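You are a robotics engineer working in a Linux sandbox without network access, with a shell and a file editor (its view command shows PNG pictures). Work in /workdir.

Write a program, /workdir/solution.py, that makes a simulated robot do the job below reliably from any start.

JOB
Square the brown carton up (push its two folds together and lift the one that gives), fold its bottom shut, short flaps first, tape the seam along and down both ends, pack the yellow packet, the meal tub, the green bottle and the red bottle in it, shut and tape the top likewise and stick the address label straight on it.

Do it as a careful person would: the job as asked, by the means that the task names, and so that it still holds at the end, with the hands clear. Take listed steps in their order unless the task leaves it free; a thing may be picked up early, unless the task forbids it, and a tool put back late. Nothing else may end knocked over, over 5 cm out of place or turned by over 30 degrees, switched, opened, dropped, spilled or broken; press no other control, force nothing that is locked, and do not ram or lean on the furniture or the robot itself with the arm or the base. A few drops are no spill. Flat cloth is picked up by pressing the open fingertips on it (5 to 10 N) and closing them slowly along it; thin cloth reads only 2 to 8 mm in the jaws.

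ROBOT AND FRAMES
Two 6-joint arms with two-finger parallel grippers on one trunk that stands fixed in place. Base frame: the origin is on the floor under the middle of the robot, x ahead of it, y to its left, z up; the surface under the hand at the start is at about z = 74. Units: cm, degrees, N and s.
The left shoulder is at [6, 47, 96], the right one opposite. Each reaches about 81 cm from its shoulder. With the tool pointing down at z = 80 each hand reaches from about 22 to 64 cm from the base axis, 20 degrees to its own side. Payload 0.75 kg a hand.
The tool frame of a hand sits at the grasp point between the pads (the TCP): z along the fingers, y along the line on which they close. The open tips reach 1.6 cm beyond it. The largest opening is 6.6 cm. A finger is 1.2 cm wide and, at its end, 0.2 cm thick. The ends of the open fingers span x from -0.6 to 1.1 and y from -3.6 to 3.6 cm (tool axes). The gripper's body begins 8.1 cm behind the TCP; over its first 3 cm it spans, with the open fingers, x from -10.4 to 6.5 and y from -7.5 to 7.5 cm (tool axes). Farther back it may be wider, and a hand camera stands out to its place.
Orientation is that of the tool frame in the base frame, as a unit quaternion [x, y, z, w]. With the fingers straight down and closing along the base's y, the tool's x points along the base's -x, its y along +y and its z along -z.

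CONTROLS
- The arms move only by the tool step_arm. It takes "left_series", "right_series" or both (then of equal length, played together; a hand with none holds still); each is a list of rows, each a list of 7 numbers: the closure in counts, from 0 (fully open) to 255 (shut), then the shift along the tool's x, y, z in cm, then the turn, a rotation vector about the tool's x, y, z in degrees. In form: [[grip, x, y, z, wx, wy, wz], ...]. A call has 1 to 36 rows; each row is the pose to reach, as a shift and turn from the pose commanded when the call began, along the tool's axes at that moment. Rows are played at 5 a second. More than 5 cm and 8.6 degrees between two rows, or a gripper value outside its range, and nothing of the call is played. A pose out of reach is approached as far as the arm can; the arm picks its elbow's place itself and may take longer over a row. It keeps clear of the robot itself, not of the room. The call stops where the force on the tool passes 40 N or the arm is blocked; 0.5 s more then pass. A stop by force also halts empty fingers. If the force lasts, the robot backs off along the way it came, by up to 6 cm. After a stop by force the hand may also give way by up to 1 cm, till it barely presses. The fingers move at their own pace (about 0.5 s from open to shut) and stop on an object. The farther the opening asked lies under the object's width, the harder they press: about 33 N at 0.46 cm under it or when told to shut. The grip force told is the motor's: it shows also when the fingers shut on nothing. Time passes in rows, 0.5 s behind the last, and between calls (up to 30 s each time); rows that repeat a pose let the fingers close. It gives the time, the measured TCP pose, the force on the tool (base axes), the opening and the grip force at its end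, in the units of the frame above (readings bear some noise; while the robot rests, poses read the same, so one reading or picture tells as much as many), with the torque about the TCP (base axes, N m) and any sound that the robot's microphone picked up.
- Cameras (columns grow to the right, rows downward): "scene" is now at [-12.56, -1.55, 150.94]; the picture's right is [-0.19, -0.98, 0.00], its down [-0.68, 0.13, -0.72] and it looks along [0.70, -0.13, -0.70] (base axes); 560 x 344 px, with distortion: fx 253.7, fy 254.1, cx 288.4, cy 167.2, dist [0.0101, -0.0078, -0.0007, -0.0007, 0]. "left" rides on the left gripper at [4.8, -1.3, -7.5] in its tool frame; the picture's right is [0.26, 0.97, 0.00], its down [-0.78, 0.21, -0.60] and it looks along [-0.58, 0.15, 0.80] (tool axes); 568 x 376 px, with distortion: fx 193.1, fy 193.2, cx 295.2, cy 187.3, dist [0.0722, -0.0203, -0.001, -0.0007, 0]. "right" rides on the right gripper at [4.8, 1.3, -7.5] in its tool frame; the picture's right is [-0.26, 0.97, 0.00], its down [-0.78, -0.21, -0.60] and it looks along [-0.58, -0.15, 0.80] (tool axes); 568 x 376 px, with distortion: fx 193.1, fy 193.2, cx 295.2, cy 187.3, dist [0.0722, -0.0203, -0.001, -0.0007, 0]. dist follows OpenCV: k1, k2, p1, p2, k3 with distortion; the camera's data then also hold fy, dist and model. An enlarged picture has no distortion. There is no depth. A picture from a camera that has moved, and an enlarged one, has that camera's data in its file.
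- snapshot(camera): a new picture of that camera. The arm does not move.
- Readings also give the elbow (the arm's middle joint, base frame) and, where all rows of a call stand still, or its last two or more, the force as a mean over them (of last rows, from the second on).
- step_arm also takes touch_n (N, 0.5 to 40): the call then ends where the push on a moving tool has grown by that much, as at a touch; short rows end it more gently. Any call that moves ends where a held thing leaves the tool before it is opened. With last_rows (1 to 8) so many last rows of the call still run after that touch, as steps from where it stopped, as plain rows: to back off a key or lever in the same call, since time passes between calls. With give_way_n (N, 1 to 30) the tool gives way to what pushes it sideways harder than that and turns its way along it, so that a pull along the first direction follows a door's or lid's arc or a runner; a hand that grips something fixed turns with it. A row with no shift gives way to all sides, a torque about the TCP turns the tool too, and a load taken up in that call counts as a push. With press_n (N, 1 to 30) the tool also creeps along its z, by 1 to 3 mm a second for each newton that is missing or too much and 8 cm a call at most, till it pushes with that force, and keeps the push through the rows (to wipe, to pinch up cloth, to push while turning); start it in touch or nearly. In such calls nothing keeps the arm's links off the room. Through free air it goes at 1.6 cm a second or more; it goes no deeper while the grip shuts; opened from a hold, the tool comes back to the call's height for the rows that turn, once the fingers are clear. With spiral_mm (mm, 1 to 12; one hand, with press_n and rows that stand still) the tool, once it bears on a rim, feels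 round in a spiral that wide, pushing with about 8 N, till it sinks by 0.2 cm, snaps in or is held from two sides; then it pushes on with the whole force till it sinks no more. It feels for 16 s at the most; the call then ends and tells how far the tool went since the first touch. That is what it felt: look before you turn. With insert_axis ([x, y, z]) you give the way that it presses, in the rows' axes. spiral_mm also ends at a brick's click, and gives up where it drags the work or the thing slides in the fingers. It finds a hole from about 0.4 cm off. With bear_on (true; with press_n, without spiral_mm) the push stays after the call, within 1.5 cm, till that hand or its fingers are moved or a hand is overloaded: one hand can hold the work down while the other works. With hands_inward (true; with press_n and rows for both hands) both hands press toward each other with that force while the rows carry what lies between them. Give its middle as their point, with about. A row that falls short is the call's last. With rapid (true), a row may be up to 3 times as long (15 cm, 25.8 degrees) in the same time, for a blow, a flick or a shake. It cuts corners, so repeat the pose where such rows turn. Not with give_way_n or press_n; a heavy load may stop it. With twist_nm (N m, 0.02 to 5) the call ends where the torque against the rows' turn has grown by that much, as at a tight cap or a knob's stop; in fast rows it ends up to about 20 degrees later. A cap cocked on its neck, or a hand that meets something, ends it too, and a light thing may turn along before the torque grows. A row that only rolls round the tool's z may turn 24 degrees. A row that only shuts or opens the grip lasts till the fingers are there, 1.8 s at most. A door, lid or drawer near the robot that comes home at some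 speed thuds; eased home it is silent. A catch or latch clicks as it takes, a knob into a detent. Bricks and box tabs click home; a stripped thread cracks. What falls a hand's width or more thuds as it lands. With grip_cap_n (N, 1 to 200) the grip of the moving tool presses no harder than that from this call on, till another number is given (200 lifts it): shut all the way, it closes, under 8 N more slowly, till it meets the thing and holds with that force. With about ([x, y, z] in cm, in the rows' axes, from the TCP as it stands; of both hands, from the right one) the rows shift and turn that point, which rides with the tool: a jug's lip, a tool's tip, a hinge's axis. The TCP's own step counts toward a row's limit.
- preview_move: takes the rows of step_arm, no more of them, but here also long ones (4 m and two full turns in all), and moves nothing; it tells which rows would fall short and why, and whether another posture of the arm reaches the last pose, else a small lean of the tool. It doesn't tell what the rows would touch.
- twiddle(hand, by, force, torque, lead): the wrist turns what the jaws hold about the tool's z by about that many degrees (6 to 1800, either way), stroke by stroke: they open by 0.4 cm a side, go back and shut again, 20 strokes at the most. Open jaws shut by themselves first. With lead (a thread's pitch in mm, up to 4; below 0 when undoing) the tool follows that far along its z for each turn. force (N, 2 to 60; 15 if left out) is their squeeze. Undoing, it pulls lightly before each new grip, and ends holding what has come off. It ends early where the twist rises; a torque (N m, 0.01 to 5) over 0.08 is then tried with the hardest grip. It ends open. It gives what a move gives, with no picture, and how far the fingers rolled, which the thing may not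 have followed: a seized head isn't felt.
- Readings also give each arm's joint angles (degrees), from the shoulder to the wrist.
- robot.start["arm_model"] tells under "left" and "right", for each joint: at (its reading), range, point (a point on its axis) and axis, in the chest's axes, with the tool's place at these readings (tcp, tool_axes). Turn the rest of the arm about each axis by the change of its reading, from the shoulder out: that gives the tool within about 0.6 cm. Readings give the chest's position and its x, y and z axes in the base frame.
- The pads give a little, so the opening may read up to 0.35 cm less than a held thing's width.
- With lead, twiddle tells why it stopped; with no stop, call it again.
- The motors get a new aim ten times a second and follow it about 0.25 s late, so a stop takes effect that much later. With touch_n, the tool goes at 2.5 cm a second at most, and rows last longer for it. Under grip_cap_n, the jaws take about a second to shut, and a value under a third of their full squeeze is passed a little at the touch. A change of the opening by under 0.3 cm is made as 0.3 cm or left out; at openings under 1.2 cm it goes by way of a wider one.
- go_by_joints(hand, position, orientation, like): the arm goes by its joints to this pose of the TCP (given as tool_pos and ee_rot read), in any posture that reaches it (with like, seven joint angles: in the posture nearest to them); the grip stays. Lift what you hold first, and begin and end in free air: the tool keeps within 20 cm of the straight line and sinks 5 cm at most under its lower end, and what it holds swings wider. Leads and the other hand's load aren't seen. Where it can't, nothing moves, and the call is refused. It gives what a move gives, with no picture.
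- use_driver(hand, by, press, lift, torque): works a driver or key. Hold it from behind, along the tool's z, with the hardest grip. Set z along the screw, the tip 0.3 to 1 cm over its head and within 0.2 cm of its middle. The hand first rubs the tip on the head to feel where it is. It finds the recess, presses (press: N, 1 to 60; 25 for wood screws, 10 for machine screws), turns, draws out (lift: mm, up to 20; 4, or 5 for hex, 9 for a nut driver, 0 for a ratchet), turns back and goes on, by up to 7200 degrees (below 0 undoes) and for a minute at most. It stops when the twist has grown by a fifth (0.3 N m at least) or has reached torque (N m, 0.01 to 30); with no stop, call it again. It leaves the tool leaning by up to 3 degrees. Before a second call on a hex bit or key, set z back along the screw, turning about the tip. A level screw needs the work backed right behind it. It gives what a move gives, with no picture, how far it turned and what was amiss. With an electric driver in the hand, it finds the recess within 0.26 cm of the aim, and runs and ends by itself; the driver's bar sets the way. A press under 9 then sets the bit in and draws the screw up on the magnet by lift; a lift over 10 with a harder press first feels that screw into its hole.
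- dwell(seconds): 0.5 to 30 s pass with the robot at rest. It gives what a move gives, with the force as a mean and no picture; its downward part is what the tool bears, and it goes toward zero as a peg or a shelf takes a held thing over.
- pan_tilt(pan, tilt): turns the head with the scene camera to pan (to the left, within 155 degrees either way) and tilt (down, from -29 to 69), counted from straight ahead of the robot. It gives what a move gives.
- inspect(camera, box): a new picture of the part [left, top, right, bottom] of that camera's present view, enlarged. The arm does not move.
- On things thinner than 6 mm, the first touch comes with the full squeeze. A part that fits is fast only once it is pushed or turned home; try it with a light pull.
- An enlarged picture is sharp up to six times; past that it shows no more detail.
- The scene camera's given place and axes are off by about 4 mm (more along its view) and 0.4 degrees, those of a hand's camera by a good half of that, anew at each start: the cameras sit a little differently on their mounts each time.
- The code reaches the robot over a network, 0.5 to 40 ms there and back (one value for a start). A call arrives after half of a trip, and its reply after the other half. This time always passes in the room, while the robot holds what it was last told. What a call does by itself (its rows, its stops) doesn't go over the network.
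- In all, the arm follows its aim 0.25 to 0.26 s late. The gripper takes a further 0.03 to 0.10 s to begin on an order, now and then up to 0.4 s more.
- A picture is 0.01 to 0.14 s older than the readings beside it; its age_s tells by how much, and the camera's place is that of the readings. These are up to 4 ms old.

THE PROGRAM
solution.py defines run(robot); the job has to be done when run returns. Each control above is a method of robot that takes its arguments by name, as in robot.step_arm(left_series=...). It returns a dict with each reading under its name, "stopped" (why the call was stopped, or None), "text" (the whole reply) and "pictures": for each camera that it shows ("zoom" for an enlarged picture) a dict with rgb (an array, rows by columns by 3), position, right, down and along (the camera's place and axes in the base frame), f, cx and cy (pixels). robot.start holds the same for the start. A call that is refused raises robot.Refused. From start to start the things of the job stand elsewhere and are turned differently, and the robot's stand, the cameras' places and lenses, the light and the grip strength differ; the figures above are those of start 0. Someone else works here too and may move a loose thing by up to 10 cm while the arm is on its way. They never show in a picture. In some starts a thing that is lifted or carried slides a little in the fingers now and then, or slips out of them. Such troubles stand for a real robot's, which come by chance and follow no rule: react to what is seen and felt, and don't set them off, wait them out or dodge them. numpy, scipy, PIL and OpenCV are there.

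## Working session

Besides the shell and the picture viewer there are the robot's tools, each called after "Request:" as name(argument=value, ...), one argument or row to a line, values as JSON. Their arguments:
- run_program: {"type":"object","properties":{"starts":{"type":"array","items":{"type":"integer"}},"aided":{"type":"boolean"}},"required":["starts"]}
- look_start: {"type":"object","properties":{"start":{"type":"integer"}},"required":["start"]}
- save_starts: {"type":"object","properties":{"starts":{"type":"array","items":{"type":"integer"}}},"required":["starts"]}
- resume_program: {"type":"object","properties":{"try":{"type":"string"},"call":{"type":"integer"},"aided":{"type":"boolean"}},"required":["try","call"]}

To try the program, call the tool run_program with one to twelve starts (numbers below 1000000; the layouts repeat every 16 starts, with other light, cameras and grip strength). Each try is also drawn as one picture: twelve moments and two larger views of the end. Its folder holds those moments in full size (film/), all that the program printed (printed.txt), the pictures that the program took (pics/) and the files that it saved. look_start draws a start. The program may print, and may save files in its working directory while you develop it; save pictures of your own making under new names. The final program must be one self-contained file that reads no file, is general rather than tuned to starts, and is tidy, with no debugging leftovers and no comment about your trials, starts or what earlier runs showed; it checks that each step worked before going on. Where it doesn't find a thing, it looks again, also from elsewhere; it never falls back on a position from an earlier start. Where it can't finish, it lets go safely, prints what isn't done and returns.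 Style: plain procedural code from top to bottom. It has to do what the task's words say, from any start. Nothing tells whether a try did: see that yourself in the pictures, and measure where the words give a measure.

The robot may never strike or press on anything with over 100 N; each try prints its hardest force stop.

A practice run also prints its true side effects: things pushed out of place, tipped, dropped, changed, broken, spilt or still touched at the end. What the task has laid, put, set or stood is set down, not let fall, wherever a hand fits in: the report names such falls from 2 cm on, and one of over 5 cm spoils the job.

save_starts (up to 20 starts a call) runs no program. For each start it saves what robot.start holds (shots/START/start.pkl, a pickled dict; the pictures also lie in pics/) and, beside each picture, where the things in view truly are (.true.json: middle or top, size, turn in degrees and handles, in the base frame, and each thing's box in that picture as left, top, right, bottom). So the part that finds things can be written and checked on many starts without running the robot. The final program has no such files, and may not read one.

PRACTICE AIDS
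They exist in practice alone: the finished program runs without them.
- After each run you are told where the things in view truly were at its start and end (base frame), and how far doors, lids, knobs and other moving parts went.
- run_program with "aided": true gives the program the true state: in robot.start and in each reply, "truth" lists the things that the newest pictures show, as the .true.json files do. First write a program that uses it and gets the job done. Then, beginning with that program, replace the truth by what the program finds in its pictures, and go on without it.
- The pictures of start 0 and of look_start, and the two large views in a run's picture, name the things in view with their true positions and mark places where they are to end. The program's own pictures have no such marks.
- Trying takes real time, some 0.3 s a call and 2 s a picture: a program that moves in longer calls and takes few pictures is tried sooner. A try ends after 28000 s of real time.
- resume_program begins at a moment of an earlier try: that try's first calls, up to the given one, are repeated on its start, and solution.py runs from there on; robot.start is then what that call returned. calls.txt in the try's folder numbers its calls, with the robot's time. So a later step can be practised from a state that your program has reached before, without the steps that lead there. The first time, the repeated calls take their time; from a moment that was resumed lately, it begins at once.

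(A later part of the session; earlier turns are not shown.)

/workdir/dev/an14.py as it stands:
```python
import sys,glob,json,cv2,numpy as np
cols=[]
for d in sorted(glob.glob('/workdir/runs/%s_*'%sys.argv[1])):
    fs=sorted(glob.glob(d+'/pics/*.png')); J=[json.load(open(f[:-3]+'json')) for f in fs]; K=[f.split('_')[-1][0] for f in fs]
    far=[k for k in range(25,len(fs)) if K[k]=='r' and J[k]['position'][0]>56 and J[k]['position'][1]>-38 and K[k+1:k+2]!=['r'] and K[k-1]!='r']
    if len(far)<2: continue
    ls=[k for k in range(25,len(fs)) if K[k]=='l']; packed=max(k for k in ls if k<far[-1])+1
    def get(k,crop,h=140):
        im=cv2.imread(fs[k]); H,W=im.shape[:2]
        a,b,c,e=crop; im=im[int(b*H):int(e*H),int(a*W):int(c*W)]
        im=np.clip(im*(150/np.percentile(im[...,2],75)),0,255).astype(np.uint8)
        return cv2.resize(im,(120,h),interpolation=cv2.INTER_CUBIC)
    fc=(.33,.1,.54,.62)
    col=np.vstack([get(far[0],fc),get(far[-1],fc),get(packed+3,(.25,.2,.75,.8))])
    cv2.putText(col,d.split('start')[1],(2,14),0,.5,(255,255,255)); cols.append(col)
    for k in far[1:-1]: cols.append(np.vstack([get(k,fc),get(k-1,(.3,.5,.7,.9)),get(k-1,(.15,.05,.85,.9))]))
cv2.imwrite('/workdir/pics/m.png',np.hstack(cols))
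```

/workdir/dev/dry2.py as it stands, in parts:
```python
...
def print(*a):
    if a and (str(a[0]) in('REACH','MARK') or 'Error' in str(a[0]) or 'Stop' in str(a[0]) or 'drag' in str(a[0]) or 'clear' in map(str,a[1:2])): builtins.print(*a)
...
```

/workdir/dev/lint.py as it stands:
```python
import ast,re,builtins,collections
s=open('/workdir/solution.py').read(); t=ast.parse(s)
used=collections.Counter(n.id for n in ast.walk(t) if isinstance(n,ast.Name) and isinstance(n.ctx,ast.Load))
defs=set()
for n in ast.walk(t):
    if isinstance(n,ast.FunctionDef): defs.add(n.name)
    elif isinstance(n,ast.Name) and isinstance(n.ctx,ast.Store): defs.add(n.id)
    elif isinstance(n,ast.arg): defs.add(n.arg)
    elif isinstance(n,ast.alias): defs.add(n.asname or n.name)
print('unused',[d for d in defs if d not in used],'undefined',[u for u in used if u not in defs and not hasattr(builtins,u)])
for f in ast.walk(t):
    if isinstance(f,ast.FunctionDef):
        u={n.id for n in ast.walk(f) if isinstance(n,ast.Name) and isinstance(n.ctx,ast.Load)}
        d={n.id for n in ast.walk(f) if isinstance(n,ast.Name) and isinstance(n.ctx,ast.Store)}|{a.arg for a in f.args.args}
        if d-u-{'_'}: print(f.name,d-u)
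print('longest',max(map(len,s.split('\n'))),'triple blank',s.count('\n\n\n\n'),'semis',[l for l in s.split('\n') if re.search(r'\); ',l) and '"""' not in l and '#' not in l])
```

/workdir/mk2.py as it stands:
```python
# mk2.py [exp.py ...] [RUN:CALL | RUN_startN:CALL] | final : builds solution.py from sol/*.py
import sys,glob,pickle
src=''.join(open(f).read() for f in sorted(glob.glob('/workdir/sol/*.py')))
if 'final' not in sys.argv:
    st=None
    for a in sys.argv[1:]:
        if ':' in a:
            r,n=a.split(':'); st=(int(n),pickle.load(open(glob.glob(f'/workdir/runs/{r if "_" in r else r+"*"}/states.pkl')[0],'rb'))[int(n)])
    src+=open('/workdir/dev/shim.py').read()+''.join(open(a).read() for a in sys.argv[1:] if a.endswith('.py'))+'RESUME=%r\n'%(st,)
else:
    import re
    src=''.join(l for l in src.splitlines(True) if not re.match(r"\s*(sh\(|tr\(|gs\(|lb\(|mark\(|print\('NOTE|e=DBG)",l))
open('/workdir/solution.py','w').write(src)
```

```bash
cd /workdir && python3 mk2.py && python3 dev/dry2.py | grep -v "MARK\|steer\|overbend" | tail -5 | cut -c1-150; python3 mk2.py final && python3 dev/lint.py && cp solution.py dev/final_c.py; python3 -c "print([s%16 for s in [1600,3213,4812,17602,28803,46404,77605,128006,256007,512008,640009,880010]])"
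```

```text
CLEAR 21 ['erect_carton:892', 'square_up:839', 'slide_carton:764', 'send_rows:222'] hands 99 table -2.1
CLEAR 22 ['erect_carton:892', 'square_up:839', 'slide_carton:765', 'send_rows:222'] hands 99 table -1.8
CLEAR 370 ['seal:1314', 'tape_top:1256', 'send_rows:222'] hands 1.8 table 9.7
unused ['run', '_'] undefined ['trouble', 'more']
longest 117 triple blank 0 semis []
[0, 13, 12, 2, 3, 4, 5, 6, 7, 8, 9, 10]
```

Request:
run_program(
  starts=[1600,3213,4812,17602,28803,46404,77605,128006,256007,512008,640009,880010],
)

```text
start 1600: the program ran to its end; ended at 975 s after 539 calls; force stops 0; side effects: none; picture: runs/099_start1600/film.png
truly, at the start (base frame, cm): brown carton middle [46.9, -6.2, 74.2], turned -105.0 degrees; yellow packet middle [48.5, 30.7, 75.7], turned -106.0 degrees; brown carton inside top [42.3, -4.9, 81.8], turned -105.0 degrees; meal tub middle [40.2, 18.0, 76.2], turned 96.0 degrees; green bottle middle [47.9, 21.9, 78.2], turned -126.0 degrees; red bottle middle [52.5, 12.1, 78.2], turned -118.0 degrees; address label middle [61.9, 21.0, 81.5], turned -93.0 degrees; brown carton back bottom flap middle [34.1, -18.2, 75.1], turned to 0.0 degrees (shut 90.0, open 0.0); brown carton front bottom flap middle [38.1, -3.8, 74.2], turned to 0.0 degrees (shut 90.0, open 0.0); brown carton left bottom flap middle [39.4, -0.5, 74.8], turned to 0.0 degrees (shut 90.0, open 0.0); brown carton back wall middle [42.9, -20.6, 75.1], turned to 178.0 degrees (shut 90.0, open 0.0); brown carton left wall middle [47.8, -2.8, 74.8], turned to 2.0 degrees (shut 90.0, open 0.0); brown carton back top flap middle [51.7, -23.1, 75.1], turned to 0.0 degrees (shut 90.0, open 0.0); brown carton front top flap middle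 [55.7, -8.6, 74.2], turned to 0.0 degrees (shut 90.0, open 0.0); brown carton left top flap middle [56.2, -5.1, 74.8], turned to 0.0 degrees (shut 90.0, open 0.0); label feeder middle [64.5, 20.8, 77.7], turned -93.0 degrees
truly, at the end (base frame, cm): brown carton middle [42.6, -0.3, 79.5], turned -4.0 degrees; address label middle [42.2, -4.7, 85.0], turned -94.0 degrees; red tape gun middle [51.4, -46.2, 76.9], turned -10.0 degrees
truly, parts that move: brown carton back bottom flap turns from 90 (shut) to 0 (open) degrees: 0 at the start, -1.6 to 90.4 on the way, 90 at the end; brown carton front bottom flap turns from 90 (shut) to 0 (open) degrees: 0 at the start, 0 to 90.3 on the way, 90 at the end; brown carton left bottom flap turns from 90 (shut) to 0 (open) degrees: 0 at the start, 0 to 99.5 on the way, 89.7 at the end; brown carton back wall turns from 90 (shut) to 0 (open) degrees: 178 at the start, 45 to 178 on the way, 91.2 at the end; brown carton left wall turns from 90 (shut) to 0 (open) degrees: 2 at the start, 2 to 135 on the way, 88.8 at the end; brown carton back top flap turns from 90 (shut) to 0 (open) degrees: 0 at the start, -40.6 to 90.4 on the way, 90 at the end; brown carton front top flap turns from 90 (shut) to 0 (open) degrees: 0 at the start, -1.9 to 90.3 on the way, 90.2 at the end; brown carton left top flap turns from 90 (shut) to 0 (open) degrees: 0 at the start, -0.1 to 96.4 on the way, 89.9 at the end
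The carton is packed, taped and labelled.

start 3213: the program ran to its end; ended at 933 s after 505 calls; force stops 0; side effects: none; picture: runs/099_start3213/film.png
truly, at the start (base frame, cm): brown carton middle [42.6, -5.6, 74.2], turned -82.0 degrees; yellow packet middle [64.5, 26.9, 75.7], turned 161.0 degrees; brown carton inside top [38.0, -6.3, 81.8], turned -82.0 degrees; meal tub middle [37.5, 11.3, 76.2], turned 160.0 degrees; green bottle middle [39.0, 22.1, 78.2], turned 0.0 degrees; red bottle middle [39.4, 29.5, 78.2], turned -41.0 degrees; address label middle [51.6, 14.9, 81.5], turned -91.0 degrees; brown carton left bottom flap middle [33.5, -3.4, 74.8], turned to 0.0 degrees (shut 90.0, open 0.0); brown carton front bottom flap middle [33.6, -6.9, 74.2], turned to 0.0 degrees (shut 90.0, open 0.0); brown carton left wall middle [42.1, -2.1, 74.8], turned to 2.0 degrees (shut 90.0, open 0.0); brown carton back bottom flap middle [35.8, -21.8, 75.1], turned to 0.0 degrees (shut 90.0, open 0.0); brown carton back wall middle [44.8, -20.4, 75.1], turned to 178.0 degrees (shut 90.0, open 0.0); brown carton left top flap middle [50.8, -0.9, 74.8], turned to 0.0 degrees (shut 90.0, open 0.0); brown carton front top flap middle [51.7, -4.3, 74.2], turned to 0.0 degrees (shut 90.0, open 0.0); brown carton back top flap middle [53.8, -19.1, 75.1], turned to 0.0 degrees (shut 90.0, open 0.0); label feeder middle [54.2, 14.8, 77.7], turned -91.0 degrees
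truly, at the end (base frame, cm): brown carton middle [43.6, 0.2, 79.5], turned -5.0 degrees; address label middle [43.4, -4.1, 85.0], turned -95.0 degrees; red tape gun middle [49.8, -39.5, 76.9], turned 18.0 degrees
truly, parts that move: brown carton left bottom flap turns from 90 (shut) to 0 (open) degrees: 0 at the start, 0 to 93.4 on the way, 89.7 at the end; brown carton front bottom flap turns from 90 (shut) to 0 (open) degrees: 0 at the start, 0 to 90.3 on the way, 90 at the end; brown carton left wall turns from 90 (shut) to 0 (open) degrees: 2 at the start, 2 to 135 on the way, 88.8 at the end; brown carton back bottom flap turns from 90 (shut) to 0 (open) degrees: 0 at the start, 0 to 90.4 on the way, 90 at the end; brown carton back wall turns from 90 (shut) to 0 (open) degrees: 178 at the start, 45 to 178 on the way, 91.2 at the end; brown carton left top flap turns from 90 (shut) to 0 (open) degrees: 0 at the start, -0.2 to 96.8 on the way, 89.9 at the end; brown carton front top flap turns from 90 (shut) to 0 (open) degrees: 0 at the start, 0 to 90.3 on the way, 90.2 at the end; brown carton back top flap turns from 90 (shut) to 0 (open) degrees: 0 at the start, -40 to 90.3 on the way, 90 at the end
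The carton is packed, taped and labelled.

start 4812: the program ran to its end; ended at 935 s after 516 calls; force stops 0; side effects: none; picture: runs/099_start4812/film.png
truly, at the start (base frame, cm): brown carton middle [45.0, -4.0, 74.2], turned -90.0 degrees; yellow packet middle [41.3, 27.4, 75.7], turned -143.0 degrees; brown carton inside top [40.3, -4.0, 81.8], turned -90.0 degrees; meal tub middle [46.5, 11.5, 76.2], turned 140.0 degrees; green bottle middle [33.4, 18.3, 78.2], turned -108.0 degrees; red bottle middle [32.8, 25.7, 78.2], turned -63.0 degrees; address label middle [56.0, 17.0, 81.5], turned -90.0 degrees; brown carton left bottom flap middle [36.3, -0.5, 74.8], turned to 0.0 degrees (shut 90.0, open 0.0); brown carton front bottom flap middle [35.9, -4.0, 74.2], turned to 0.0 degrees (shut 90.0, open 0.0); brown carton back bottom flap middle [35.9, -19.0, 75.1], turned to 0.0 degrees (shut 90.0, open 0.0); brown carton left wall middle [45.0, -0.5, 74.8], turned to 2.0 degrees (shut 90.0, open 0.0); brown carton back wall middle [45.0, -19.0, 75.1], turned to 178.0 degrees (shut 90.0, open 0.0); brown carton left top flap middle [53.7, -0.5, 74.8], turned to 0.0 degrees (shut 90.0, open 0.0); brown carton front top flap middle [54.1, -4.0, 74.2], turned to 0.0 degrees (shut 90.0, open 0.0); label feeder middle [58.6, 17.0, 77.7], turned -90.0 degrees; brown carton back top flap middle [54.1, -19.0, 75.1], turned to 0.0 degrees (shut 90.0, open 0.0)
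truly, at the end (base frame, cm): brown carton middle [43.7, -1.4, 79.5], turned -5.0 degrees; address label middle [43.7, -5.8, 85.0], turned -95.0 degrees; red tape gun middle [46.1, -42.6, 76.9], turned 10.0 degrees
truly, parts that move: brown carton left bottom flap turns from 90 (shut) to 0 (open) degrees: 0 at the start, 0 to 98 on the way, 89.7 at the end; brown carton front bottom flap turns from 90 (shut) to 0 (open) degrees: 0 at the start, -1.5 to 90.3 on the way, 90 at the end; brown carton back bottom flap turns from 90 (shut) to 0 (open) degrees: 0 at the start, -1.5 to 90.3 on the way, 90 at the end; brown carton left wall turns from 90 (shut) to 0 (open) degrees: 2 at the start, 2 to 135 on the way, 89.1 at the end; brown carton back wall turns from 90 (shut) to 0 (open) degrees: 178 at the start, 45 to 178 on the way, 90.9 at the end; brown carton left top flap turns from 90 (shut) to 0 (open) degrees: 0 at the start, -2.1 to 98.6 on the way, 89.9 at the end; brown carton front top flap turns from 90 (shut) to 0 (open) degrees: 0 at the start, -3.4 to 90.3 on the way, 90.2 at the end; brown carton back top flap turns from 90 (shut) to 0 (open) degrees: 0 at the start, -39.3 to 90.3 on the way, 90 at the end
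The carton is packed, taped and labelled.

start 17602: the program ran to its end; ended at 948 s after 516 calls; force stops 0; side effects: none; picture: runs/099_start17602/film.png
truly, at the start (base frame, cm): brown carton middle [44.0, -4.8, 74.2], turned -109.0 degrees; yellow packet middle [46.3, 28.6, 75.7], turned 92.0 degrees; brown carton inside top [39.5, -3.3, 81.8], turned -109.0 degrees; meal tub middle [31.9, 29.2, 76.2], turned 69.0 degrees; green bottle middle [36.5, 14.7, 78.2], turned 112.0 degrees; red bottle middle [27.8, 19.0, 78.2], turned -103.0 degrees; address label middle [58.8, 17.8, 81.5], turned -101.0 degrees; brown carton front bottom flap middle [35.3, -1.8, 74.2], turned to 0.0 degrees (shut 90.0, open 0.0); brown carton back bottom flap middle [30.4, -16.0, 75.1], turned to 0.0 degrees (shut 90.0, open 0.0); brown carton left bottom flap middle [36.8, 1.4, 74.8], turned to 0.0 degrees (shut 90.0, open 0.0); brown carton back wall middle [39.1, -19.0, 75.1], turned to 178.0 degrees (shut 90.0, open 0.0); brown carton left wall middle [45.1, -1.5, 74.8], turned to 2.0 degrees (shut 90.0, open 0.0); brown carton front top flap middle [52.6, -7.8, 74.2], turned to 0.0 degrees (shut 90.0, open 0.0); brown carton left top flap middle [53.4, -4.3, 74.8], turned to 0.0 degrees (shut 90.0, open 0.0); brown carton back top flap middle [47.7, -22.0, 75.1], turned to 0.0 degrees (shut 90.0, open 0.0); label feeder middle [61.4, 17.3, 77.7], turned -101.0 degrees
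truly, at the end (base frame, cm): brown carton middle [43.2, 0.0, 79.5], turned -3.0 degrees; address label middle [42.8, -4.2, 85.0], turned -93.0 degrees; red tape gun middle [48.4, -43.5, 76.9], turned 4.0 degrees
truly, parts that move: brown carton front bottom flap turns from 90 (shut) to 0 (open) degrees: 0 at the start, 0 to 90.3 on the way, 90 at the end; brown carton back bottom flap turns from 90 (shut) to 0 (open) degrees: 0 at the start, 0 to 90.3 on the way, 90 at the end; brown carton left bottom flap turns from 90 (shut) to 0 (open) degrees: 0 at the start, 0 to 90 on the way, 89.7 at the end; brown carton back wall turns from 90 (shut) to 0 (open) degrees: 178 at the start, 45 to 178 on the way, 90.9 at the end; brown carton left wall turns from 90 (shut) to 0 (open) degrees: 2 at the start, 2 to 135 on the way, 89.1 at the end; brown carton front top flap turns from 90 (shut) to 0 (open) degrees: 0 at the start, -1.4 to 90.3 on the way, 90.2 at the end; brown carton left top flap turns from 90 (shut) to 0 (open) degrees: 0 at the start, -1.5 to 96.9 on the way, 89.9 at the end; brown carton back top flap turns from 90 (shut) to 0 (open) degrees: 0 at the start, -39.7 to 90.3 on the way, 90 at the end
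The carton is packed, taped and labelled.

start 28803: the program ran to its end; ended at 986 s after 541 calls; force stops 0; side effects: none; picture: runs/099_start28803/film.png
truly, at the start (base frame, cm): yellow packet middle [53.3, 27.4, 75.7], turned -5.0 degrees; brown carton inside top [45.8, -6.3, 81.8], turned -87.0 degrees; meal tub middle [52.8, 11.9, 76.2], turned 99.0 degrees; green bottle middle [40.0, 13.7, 78.2], turned 116.0 degrees; red bottle middle [43.4, 24.5, 78.2], turned -146.0 degrees; address label middle [64.2, 14.5, 81.5], turned -112.0 degrees; brown carton left bottom flap middle [41.6, -3.0, 74.8], turned to 0.0 degrees (shut 90.0, open 0.0); brown carton front bottom flap middle [41.4, -6.5, 74.2], turned to 0.0 degrees (shut 90.0, open 0.0); brown carton back bottom flap middle [42.2, -21.5, 75.1], turned to 0.0 degrees (shut 90.0, open 0.0); brown carton left wall middle [50.3, -2.5, 74.8], turned to 2.0 degrees (shut 90.0, open 0.0); brown carton back wall middle [51.3, -21.0, 75.1], turned to 178.0 degrees (shut 90.0, open 0.0); brown carton left top flap middle [59.0, -2.0, 74.8], turned to 0.0 degrees (shut 90.0, open 0.0)
truly, at the end (base frame, cm): brown carton middle [42.5, 0.1, 79.5], turned -3.0 degrees; address label middle [42.2, -3.8, 85.0], turned -92.0 degrees; red tape gun middle [54.5, -40.9, 76.9], turned 21.0 degrees
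truly, parts that move: brown carton left bottom flap turns from 90 (shut) to 0 (open) degrees: 0 at the start, 0 to 90 on the way, 89.7 at the end; brown carton front bottom flap turns from 90 (shut) to 0 (open) degrees: 0 at the start, 0 to 90.3 on the way, 90 at the end; brown carton back bottom flap turns from 90 (shut) to 0 (open) degrees: 0 at the start, -1 to 90.3 on the way, 90 at the end; brown carton left wall turns from 90 (shut) to 0 (open) degrees: 2 at the start, 2 to 135 on the way, 89 at the end; brown carton back wall turns from 90 (shut) to 0 (open) degrees: 178 at the start, 45 to 178 on the way, 91 at the end; brown carton left top flap turns from 90 (shut) to 0 (open) degrees: 0 at the start, -1.2 to 99 on the way, 89.9 at the end; brown carton right bottom flap turns from 90 (shut) to 0 (open) degrees: -0 at the start, -0.5 to 97.4 on the way, 89.7 at the end; brown carton front top flap turns from 90 (shut) to 0 (open) degrees: 0 at the start, -0.5 to 90.3 on the way, 90.2 at the end
The carton is packed, taped and labelled.

start 46404: the program ran to its end; ended at 940 s after 520 calls; force stops 1, the hardest at 40 N; side effects: none; picture: runs/099_start46404/film.png
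truly, at the start (base frame, cm): brown carton middle [49.9, -6.4, 74.2], turned -84.0 degrees; yellow packet middle [43.1, 27.9, 75.7], turned 136.0 degrees; brown carton inside top [45.2, -6.8, 81.8], turned -84.0 degrees; meal tub middle [57.8, 28.0, 76.2], turned -150.0 degrees; green bottle middle [48.8, 11.0, 78.2], turned -17.0 degrees; red bottle middle [40.7, 14.2, 78.2], turned -170.0 degrees; address label middle [60.4, 15.8, 81.5], turned -93.0 degrees; brown carton front bottom flap middle [40.8, -7.3, 74.2], turned to 0.0 degrees (shut 90.0, open 0.0); brown carton left bottom flap middle [40.9, -3.8, 74.8], turned to 0.0 degrees (shut 90.0, open 0.0); brown carton back bottom flap middle [42.3, -22.2, 75.1], turned to 0.0 degrees (shut 90.0, open 0.0); brown carton left wall middle [49.6, -2.9, 74.8], turned to 2.0 degrees (shut 90.0, open 0.0); brown carton back wall middle [51.4, -21.3, 75.1], turned to 178.0 degrees (shut 90.0, open 0.0); brown carton left top flap middle [58.3, -2.0, 74.8], turned to 0.0 degrees (shut 90.0, open 0.0); brown carton front top flap middle [59.0, -5.5, 74.2], turned to 0.0 degrees (shut 90.0, open 0.0); brown carton back top flap middle [60.5, -20.4, 75.1], turned to 0.0 degrees (shut 90.0, open 0.0); label feeder middle [63.0, 15.7, 77.7], turned -93.0 degrees
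truly, at the end (base frame, cm): brown carton middle [42.2, 0.2, 79.5], turned 0.0 degrees; address label middle [42.3, -4.1, 85.0], turned -89.0 degrees; red tape gun middle [51.6, -44.7, 76.9], turned 29.0 degrees
truly, parts that move: brown carton front bottom flap turns from 90 (shut) to 0 (open) degrees: 0 at the start, -1.5 to 90.3 on the way, 90 at the end; brown carton left bottom flap turns from 90 (shut) to 0 (open) degrees: 0 at the start, 0 to 90 on the way, 89.7 at the end; brown carton back bottom flap turns from 90 (shut) to 0 (open) degrees: 0 at the start, -1.5 to 90.3 on the way, 90 at the end; brown carton left wall turns from 90 (shut) to 0 (open) degrees: 2 at the start, 2 to 135 on the way, 89.2 at the end; brown carton back wall turns from 90 (shut) to 0 (open) degrees: 178 at the start, 45 to 178 on the way, 90.8 at the end; brown carton left top flap turns from 90 (shut) to 0 (open) degrees: 0 at the start, -0.5 to 97.4 on the way, 89.9 at the end; brown carton front top flap turns from 90 (shut) to 0 (open) degrees: 0 at the start, -2 to 90.3 on the way, 90.2 at the end; brown carton back top flap turns from 90 (shut) to 0 (open) degrees: 0 at the start, -39.7 to 90.4 on the way, 90 at the end
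The carton is packed, taped and labelled.

start 77605: the program ran to its end; ended at 930 s after 510 calls; force stops 0; side effects: none; picture: runs/099_start77605/film.png
truly, at the start (base frame, cm): brown carton middle [42.6, -6.2, 74.2], turned -77.0 degrees; yellow packet middle [58.0, 30.8, 75.7], turned 32.0 degrees; brown carton inside top [38.0, -7.3, 81.8], turned -77.0 degrees; meal tub middle [48.8, 13.2, 76.2], turned -98.0 degrees; green bottle middle [39.6, 10.8, 78.2], turned 96.0 degrees; red bottle middle [49.8, 25.2, 78.2], turned -92.0 degrees; address label middle [63.4, 17.5, 81.5], turned -102.0 degrees; brown carton front bottom flap middle [33.7, -8.2, 74.2], turned to 0.0 degrees (shut 90.0, open 0.0); brown carton left bottom flap middle [33.3, -4.7, 74.8], turned to 0.0 degrees (shut 90.0, open 0.0); brown carton back bottom flap middle [37.0, -22.9, 75.1], turned to 0.0 degrees (shut 90.0, open 0.0); brown carton left wall middle [41.9, -2.8, 74.8], turned to 2.0 degrees (shut 90.0, open 0.0); brown carton back wall middle [45.9, -20.8, 75.1], turned to 178.0 degrees (shut 90.0, open 0.0); brown carton left top flap middle [50.4, -0.9, 74.8], turned to 0.0 degrees (shut 90.0, open 0.0); brown carton front top flap middle [51.5, -4.2, 74.2], turned to 0.0 degrees (shut 90.0, open 0.0); brown carton back top flap middle [54.8, -18.8, 75.1], turned to 0.0 degrees (shut 90.0, open 0.0)
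truly, at the end (base frame, cm): brown carton middle [43.9, -0.6, 79.5], turned -4.0 degrees; address label middle [44.0, -4.8, 85.0], turned -94.0 degrees; red tape gun middle [54.1, -45.9, 76.9], turned -5.0 degrees
truly, parts that move: brown carton front bottom flap turns from 90 (shut) to 0 (open) degrees: 0 at the start, 0 to 90.3 on the way, 90 at the end; brown carton left bottom flap turns from 90 (shut) to 0 (open) degrees: 0 at the start, 0 to 90 on the way, 89.7 at the end; brown carton back bottom flap turns from 90 (shut) to 0 (open) degrees: 0 at the start, 0 to 90.3 on the way, 90 at the end; brown carton left wall turns from 90 (shut) to 0 (open) degrees: 2 at the start, 2 to 135 on the way, 88.9 at the end; brown carton back wall turns from 90 (shut) to 0 (open) degrees: 178 at the start, 45 to 178 on the way, 91.1 at the end; brown carton left top flap turns from 90 (shut) to 0 (open) degrees: 0 at the start, -0.6 to 97.2 on the way, 89.9 at the end; brown carton front top flap turns from 90 (shut) to 0 (open) degrees: 0 at the start, -0.1 to 90.3 on the way, 90.2 at the end; brown carton back top flap turns from 90 (shut) to 0 (open) degrees: 0 at the start, -40 to 90.3 on the way, 90 at the end
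The carton is packed, taped and labelled.

start 128006: the program ran to its end; ended at 930 s after 505 calls; force stops 0; side effects: none; picture: runs/099_start128006/film.png
truly, at the start (base frame, cm): brown carton middle [50.0, -4.0, 74.2], turned -90.0 degrees; yellow packet middle [54.6, 31.7, 75.7], turned 180.0 degrees; brown carton inside top [45.3, -4.0, 81.8], turned -90.0 degrees; meal tub middle [49.8, 24.4, 76.2], turned 177.0 degrees; green bottle middle [33.6, 21.8, 78.2], turned -9.0 degrees; red bottle middle [49.0, 13.8, 78.2], turned 50.0 degrees; address label middle [61.0, 17.0, 81.5], turned -90.0 degrees; brown carton front bottom flap middle [40.9, -4.0, 74.2], turned to 0.0 degrees (shut 90.0, open 0.0); brown carton back bottom flap middle [40.9, -19.0, 75.1], turned to 0.0 degrees (shut 90.0, open 0.0); brown carton left bottom flap middle [41.3, -0.5, 74.8], turned to 0.0 degrees (shut 90.0, open 0.0); brown carton left wall middle [50.0, -0.5, 74.8], turned to 2.0 degrees (shut 90.0, open 0.0); brown carton back wall middle [50.0, -19.0, 75.1], turned to 178.0 degrees (shut 90.0, open 0.0); brown carton left top flap middle [58.7, -0.5, 74.8], turned to 0.0 degrees (shut 90.0, open 0.0); brown carton front top flap middle [59.1, -4.0, 74.2], turned to 0.0 degrees (shut 90.0, open 0.0); brown carton back top flap middle [59.1, -19.0, 75.1], turned to 0.0 degrees (shut 90.0, open 0.0); label feeder middle [63.6, 17.0, 77.7], turned -90.0 degrees
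truly, at the end (base frame, cm): brown carton middle [43.1, -0.5, 79.5], turned -3.0 degrees; address label middle [43.2, -5.0, 85.0], turned -93.0 degrees; red tape gun middle [51.6, -42.2, 76.9], turned 10.0 degrees
truly, parts that move: brown carton front bottom flap turns from 90 (shut) to 0 (open) degrees: 0 at the start, 0 to 90.3 on the way, 90 at the end; brown carton back bottom flap turns from 90 (shut) to 0 (open) degrees: 0 at the start, 0 to 90.4 on the way, 90 at the end; brown carton left bottom flap turns from 90 (shut) to 0 (open) degrees: 0 at the start, 0 to 90 on the way, 89.7 at the end; brown carton left wall turns from 90 (shut) to 0 (open) degrees: 2 at the start, 2 to 135 on the way, 89 at the end; brown carton back wall turns from 90 (shut) to 0 (open) degrees: 178 at the start, 45 to 178 on the way, 91 at the end; brown carton left top flap turns from 90 (shut) to 0 (open) degrees: 0 at the start, 0 to 96.8 on the way, 89.9 at the end; brown carton front top flap turns from 90 (shut) to 0 (open) degrees: 0 at the start, -2.1 to 90.3 on the way, 90.2 at the end; brown carton back top flap turns from 90 (shut) to 0 (open) degrees: 0 at the start, -39.4 to 90.3 on the way, 90 at the end
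The carton is packed, taped and labelled.

start 256007: the program ran to its end; ended at 973 s after 525 calls; force stops 0; side effects: none; picture: runs/099_start256007/film.png
truly, at the start (base frame, cm): brown carton middle [50.0, -4.0, 74.2], turned -90.0 degrees; yellow packet middle [56.8, 30.1, 75.7], turned 31.0 degrees; brown carton inside top [45.3, -4.0, 81.8], turned -90.0 degrees; meal tub middle [50.5, 15.0, 76.2], turned -90.0 degrees; green bottle middle [39.9, 20.0, 78.2], turned 118.0 degrees; red bottle middle [39.1, 31.3, 78.2], turned -18.0 degrees; address label middle [61.0, 17.0, 81.5], turned -90.0 degrees; brown carton front bottom flap middle [40.9, -4.0, 74.2], turned to 0.0 degrees (shut 90.0, open 0.0); brown carton left bottom flap middle [41.3, -0.5, 74.8], turned to 0.0 degrees (shut 90.0, open 0.0); brown carton back bottom flap middle [40.9, -19.0, 75.1], turned to 0.0 degrees (shut 90.0, open 0.0); brown carton left wall middle [50.0, -0.5, 74.8], turned to 2.0 degrees (shut 90.0, open 0.0); brown carton back wall middle [50.0, -19.0, 75.1], turned to 178.0 degrees (shut 90.0, open 0.0); brown carton left top flap middle [58.7, -0.5, 74.8], turned to 0.0 degrees (shut 90.0, open 0.0); brown carton front top flap middle [59.1, -4.0, 74.2], turned to 0.0 degrees (shut 90.0, open 0.0); label feeder middle [63.6, 17.0, 77.7], turned -90.0 degrees; brown carton back top flap middle [59.1, -19.0, 75.1], turned to 0.0 degrees (shut 90.0, open 0.0)
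truly, at the end (base frame, cm): brown carton middle [42.9, 0.0, 79.5], turned -3.0 degrees; address label middle [42.8, -4.5, 85.1], turned -94.0 degrees; red tape gun middle [51.6, -42.4, 76.9], turned 9.0 degrees
truly, parts that move: brown carton front bottom flap turns from 90 (shut) to 0 (open) degrees: 0 at the start, 0 to 90.3 on the way, 90 at the end; brown carton left bottom flap turns from 90 (shut) to 0 (open) degrees: 0 at the start, 0 to 90.1 on the way, 89.7 at the end; brown carton back bottom flap turns from 90 (shut) to 0 (open) degrees: 0 at the start, -0.3 to 90.4 on the way, 90 at the end; brown carton left wall turns from 90 (shut) to 0 (open) degrees: 2 at the start, 2 to 135 on the way, 89 at the end; brown carton back wall turns from 90 (shut) to 0 (open) degrees: 178 at the start, 45 to 178 on the way, 91 at the end; brown carton left top flap turns from 90 (shut) to 0 (open) degrees: 0 at the start, 0 to 97.1 on the way, 89.9 at the end; brown carton front top flap turns from 90 (shut) to 0 (open) degrees: 0 at the start, -1.6 to 90.3 on the way, 90.2 at the end; brown carton back top flap turns from 90 (shut) to 0 (open) degrees: 0 at the start, -40.2 to 90.3 on the way, 90 at the end
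The carton is packed, taped and labelled.

start 512008: the program ran to its end; ended at 940 s after 508 calls; force stops 0; side effects: none; picture: runs/099_start512008/film.png
truly, at the start (base frame, cm): brown carton middle [49.9, -4.7, 74.2], turned -89.0 degrees; yellow packet middle [50.8, 28.8, 75.7], turned 99.0 degrees; brown carton inside top [45.2, -4.8, 81.8], turned -89.0 degrees; meal tub middle [46.0, 15.4, 76.2], turned -106.0 degrees; green bottle middle [37.8, 11.9, 78.2], turned -68.0 degrees; red bottle middle [43.2, 23.8, 78.2], turned -65.0 degrees; address label middle [60.9, 20.3, 81.5], turned -107.0 degrees; brown carton front bottom flap middle [40.8, -4.8, 74.2], turned to 0.0 degrees (shut 90.0, open 0.0); brown carton left bottom flap middle [41.2, -1.3, 74.8], turned to 0.0 degrees (shut 90.0, open 0.0); brown carton back bottom flap middle [41.0, -19.8, 75.1], turned to 0.0 degrees (shut 90.0, open 0.0); brown carton left wall middle [49.9, -1.2, 74.8], turned to 2.0 degrees (shut 90.0, open 0.0); brown carton back wall middle [50.1, -19.7, 75.1], turned to 178.0 degrees (shut 90.0, open 0.0); brown carton left top flap middle [58.6, -1.1, 74.8], turned to 0.0 degrees (shut 90.0, open 0.0); brown carton front top flap middle [59.1, -4.6, 74.2], turned to 0.0 degrees (shut 90.0, open 0.0); brown carton back top flap middle [59.3, -19.6, 75.1], turned to 0.0 degrees (shut 90.0, open 0.0); label feeder middle [63.4, 19.5, 77.7], turned -107.0 degrees
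truly, at the end (base frame, cm): brown carton middle [42.6, -0.9, 79.5], turned -5.0 degrees; address label middle [42.4, -5.1, 85.0], turned -95.0 degrees; red tape gun middle [58.9, -43.5, 76.9], turned 1.0 degrees
truly, parts that move: brown carton front bottom flap turns from 90 (shut) to 0 (open) degrees: 0 at the start, 0 to 90.3 on the way, 90 at the end; brown carton left bottom flap turns from 90 (shut) to 0 (open) degrees: 0 at the start, 0 to 90 on the way, 89.7 at the end; brown carton back bottom flap turns from 90 (shut) to 0 (open) degrees: 0 at the start, -0.7 to 90.3 on the way, 90 at the end; brown carton left wall turns from 90 (shut) to 0 (open) degrees: 2 at the start, 2 to 135 on the way, 89 at the end; brown carton back wall turns from 90 (shut) to 0 (open) degrees: 178 at the start, 45 to 178 on the way, 91 at the end; brown carton left top flap turns from 90 (shut) to 0 (open) degrees: 0 at the start, -1.1 to 97.3 on the way, 89.9 at the end; brown carton front top flap turns from 90 (shut) to 0 (open) degrees: 0 at the start, -2.1 to 90.3 on the way, 90.2 at the end; brown carton back top flap turns from 90 (shut) to 0 (open) degrees: 0 at the start, -41 to 90.3 on the way, 90.1 at the end
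The carton is packed, taped and labelled.

start 640009: the program ran to its end; ended at 922 s after 510 calls; force stops 0; side effects: none; picture: runs/099_start640009/film.png
truly, at the start (base frame, cm): brown carton middle [42.5, -6.6, 74.2], turned -91.0 degrees; yellow packet middle [49.4, 27.8, 75.7], turned 152.0 degrees; brown carton inside top [37.8, -6.5, 81.8], turned -91.0 degrees; meal tub middle [37.8, 10.5, 76.2], turned 93.0 degrees; green bottle middle [32.1, 19.9, 78.2], turned -101.0 degrees; red bottle middle [33.6, 29.4, 78.2], turned -154.0 degrees; address label middle [46.9, 15.2, 81.5], turned -85.0 degrees; brown carton front bottom flap middle [33.4, -6.4, 74.2], turned to 0.0 degrees (shut 90.0, open 0.0); brown carton left bottom flap middle [33.9, -2.9, 74.8], turned to 0.0 degrees (shut 90.0, open 0.0); brown carton back bottom flap middle [33.0, -21.4, 75.1], turned to 0.0 degrees (shut 90.0, open 0.0); brown carton left wall middle [42.6, -3.1, 74.8], turned to 2.0 degrees (shut 90.0, open 0.0); brown carton back wall middle [42.2, -21.6, 75.1], turned to 178.0 degrees (shut 90.0, open 0.0); brown carton left top flap middle [51.4, -3.3, 74.8], turned to 0.0 degrees (shut 90.0, open 0.0); brown carton front top flap middle [51.7, -6.8, 74.2], turned to 0.0 degrees (shut 90.0, open 0.0); label feeder middle [49.5, 15.5, 77.7], turned -85.0 degrees; brown carton back top flap middle [51.3, -21.8, 75.1], turned to 0.0 degrees (shut 90.0, open 0.0)
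truly, at the end (base frame, cm): brown carton middle [43.4, 0.8, 79.5], turned -3.0 degrees; address label middle [43.3, -3.6, 85.0], turned -94.0 degrees; red tape gun middle [53.7, -42.5, 76.9], turned 36.0 degrees
truly, parts that move: brown carton front bottom flap turns from 90 (shut) to 0 (open) degrees: 0 at the start, -0.3 to 90.3 on the way, 90 at the end; brown carton left bottom flap turns from 90 (shut) to 0 (open) degrees: 0 at the start, 0 to 90 on the way, 89.7 at the end; brown carton back bottom flap turns from 90 (shut) to 0 (open) degrees: 0 at the start, -1 to 90.3 on the way, 90 at the end; brown carton left wall turns from 90 (shut) to 0 (open) degrees: 2 at the start, 2 to 135 on the way, 88.9 at the end; brown carton back wall turns from 90 (shut) to 0 (open) degrees: 178 at the start, 45 to 178 on the way, 91.1 at the end; brown carton left top flap turns from 90 (shut) to 0 (open) degrees: 0 at the start, -0.4 to 97.8 on the way, 89.9 at the end; brown carton front top flap turns from 90 (shut) to 0 (open) degrees: 0 at the start, -0.7 to 90.3 on the way, 90.2 at the end; brown carton back top flap turns from 90 (shut) to 0 (open) degrees: 0 at the start, -40.2 to 90.3 on the way, 90 at the end
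The carton is packed, taped and labelled.

start 880010: the program ran to its end; ended at 931 s after 508 calls; force stops 0; side effects: none; picture: runs/099_start880010/film.png
truly, at the start (base frame, cm): yellow packet middle [47.2, 32.0, 75.7], turned 40.0 degrees; brown carton inside top [45.3, -4.0, 81.8], turned -90.0 degrees; meal tub middle [33.6, 28.9, 76.2], turned -23.0 degrees; green bottle middle [43.5, 13.2, 78.2], turned -60.0 degrees; red bottle middle [36.0, 18.2, 78.2], turned -111.0 degrees; address label middle [61.0, 17.0, 81.5], turned -90.0 degrees; brown carton front bottom flap middle [40.9, -4.0, 74.2], turned to 0.0 degrees (shut 90.0, open 0.0); brown carton back bottom flap middle [40.9, -19.0, 75.1], turned to 0.0 degrees (shut 90.0, open 0.0); brown carton left bottom flap middle [41.3, -0.5, 74.8], turned to 0.0 degrees (shut 90.0, open 0.0); brown carton back wall middle [50.0, -19.0, 75.1], turned to 178.0 degrees (shut 90.0, open 0.0); brown carton left wall middle [50.0, -0.5, 74.8], turned to 2.0 degrees (shut 90.0, open 0.0); brown carton front top flap middle [59.1, -4.0, 74.2], turned to 0.0 degrees (shut 90.0, open 0.0); brown carton left top flap middle [58.7, -0.5, 74.8], turned to 0.0 degrees (shut 90.0, open 0.0); brown carton back top flap middle [59.1, -19.0, 75.1], turned to 0.0 degrees (shut 90.0, open 0.0); label feeder middle [63.6, 17.0, 77.7], turned -90.0 degrees; red tape gun middle [51.4, -42.1, 76.9], turned 10.0 degrees
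truly, at the end (base frame, cm): brown carton middle [42.7, 0.0, 79.5], turned -5.0 degrees; address label middle [42.5, -4.2, 85.0], turned -95.0 degrees; red tape gun middle [51.3, -42.4, 76.9], turned 11.0 degrees
truly, parts that move: brown carton front bottom flap turns from 90 (shut) to 0 (open) degrees: 0 at the start, 0 to 90.3 on the way, 90 at the end; brown carton back bottom flap turns from 90 (shut) to 0 (open) degrees: 0 at the start, 0 to 90.3 on the way, 90 at the end; brown carton left bottom flap turns from 90 (shut) to 0 (open) degrees: 0 at the start, 0 to 98.2 on the way, 89.7 at the end; brown carton back wall turns from 90 (shut) to 0 (open) degrees: 178 at the start, 45 to 178 on the way, 91.1 at the end; brown carton left wall turns from 90 (shut) to 0 (open) degrees: 2 at the start, 2 to 135 on the way, 88.9 at the end; brown carton front top flap turns from 90 (shut) to 0 (open) degrees: 0 at the start, -3.1 to 90.3 on the way, 90.2 at the end; brown carton left top flap turns from 90 (shut) to 0 (open) degrees: 0 at the start, -0.2 to 98.3 on the way, 89.9 at the end; brown carton back top flap turns from 90 (shut) to 0 (open) degrees: 0 at the start, -40.7 to 90.4 on the way, 90 at the end
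The carton is packed, taped and labelled.
```

```bash
cd /workdir && python3 dev/an13.py 099 | cut -c1-18 | tr '\n' ';'; cp pics/m.png /tmp/m1.png; python3 dev/an14.py 099; python3 - <<'EOF'
import cv2,numpy as np,glob
a=cv2.imread('/tmp/m1.png'); b=cv2.imread('/workdir/pics/m.png')
W=1320; r=lambda im,h: cv2.resize(im,(W,h),interpolation=cv2.INTER_AREA)
t=np.hstack([cv2.resize(cv2.imread(sorted(glob.glob(d+'/pics/*scene.png'))[-1])[120:290,90:310],(110,85),interpolation=cv2.INTER_AREA) for d in sorted(glob.glob('/workdir/runs/099_*'))])
cv2.imwrite('/workdir/pics/m.png',np.vstack([r(a[:128],100),r(b[:140],100),r(a[228:356],100),r(a[356:484],100),r(b[140:280],100),r(a[584:],100),t]))
EOF
cmp solution.py runs/099_start1600/solution.py && echo same; grep -n "print(\|open(\|truth" solution.py
```

```text
rt128006 seals 2 [;tart1600 seals 2 [;art17602 seals 2 [;rt256007 seals 2 [;art28803 seals 2 [;tart3213 seals 2 [;art46404 seals 2 [;tart4812 seals 2 [;rt512008 seals 2 [;rt640009 seals 2 [;art77605 seals 2 [;rt880010 seals 2 [;same
1674:        print('The carton is packed, taped and labelled.')
1676:        print(f'Stopped: {trouble}. Not done: {", ".join(name for name, _ in steps)}.')
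1680:            print(f'While letting go: {more}.')
```

View /workdir/pics/m.png

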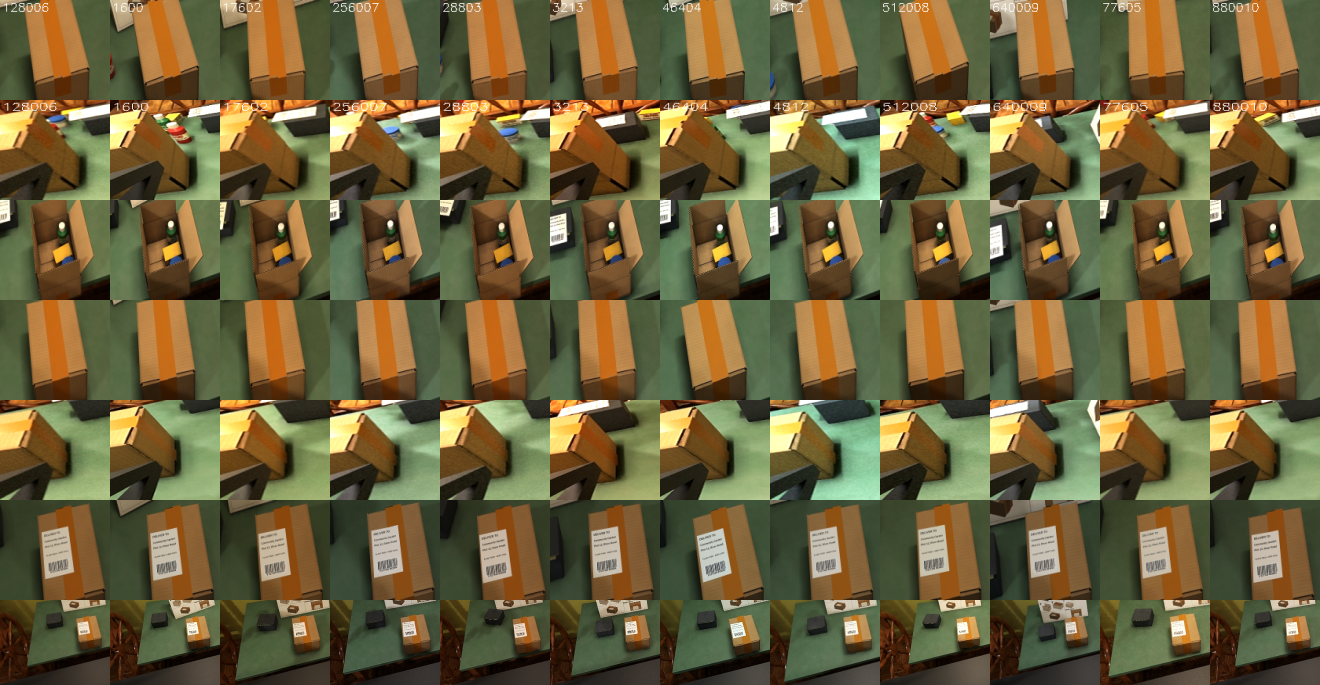

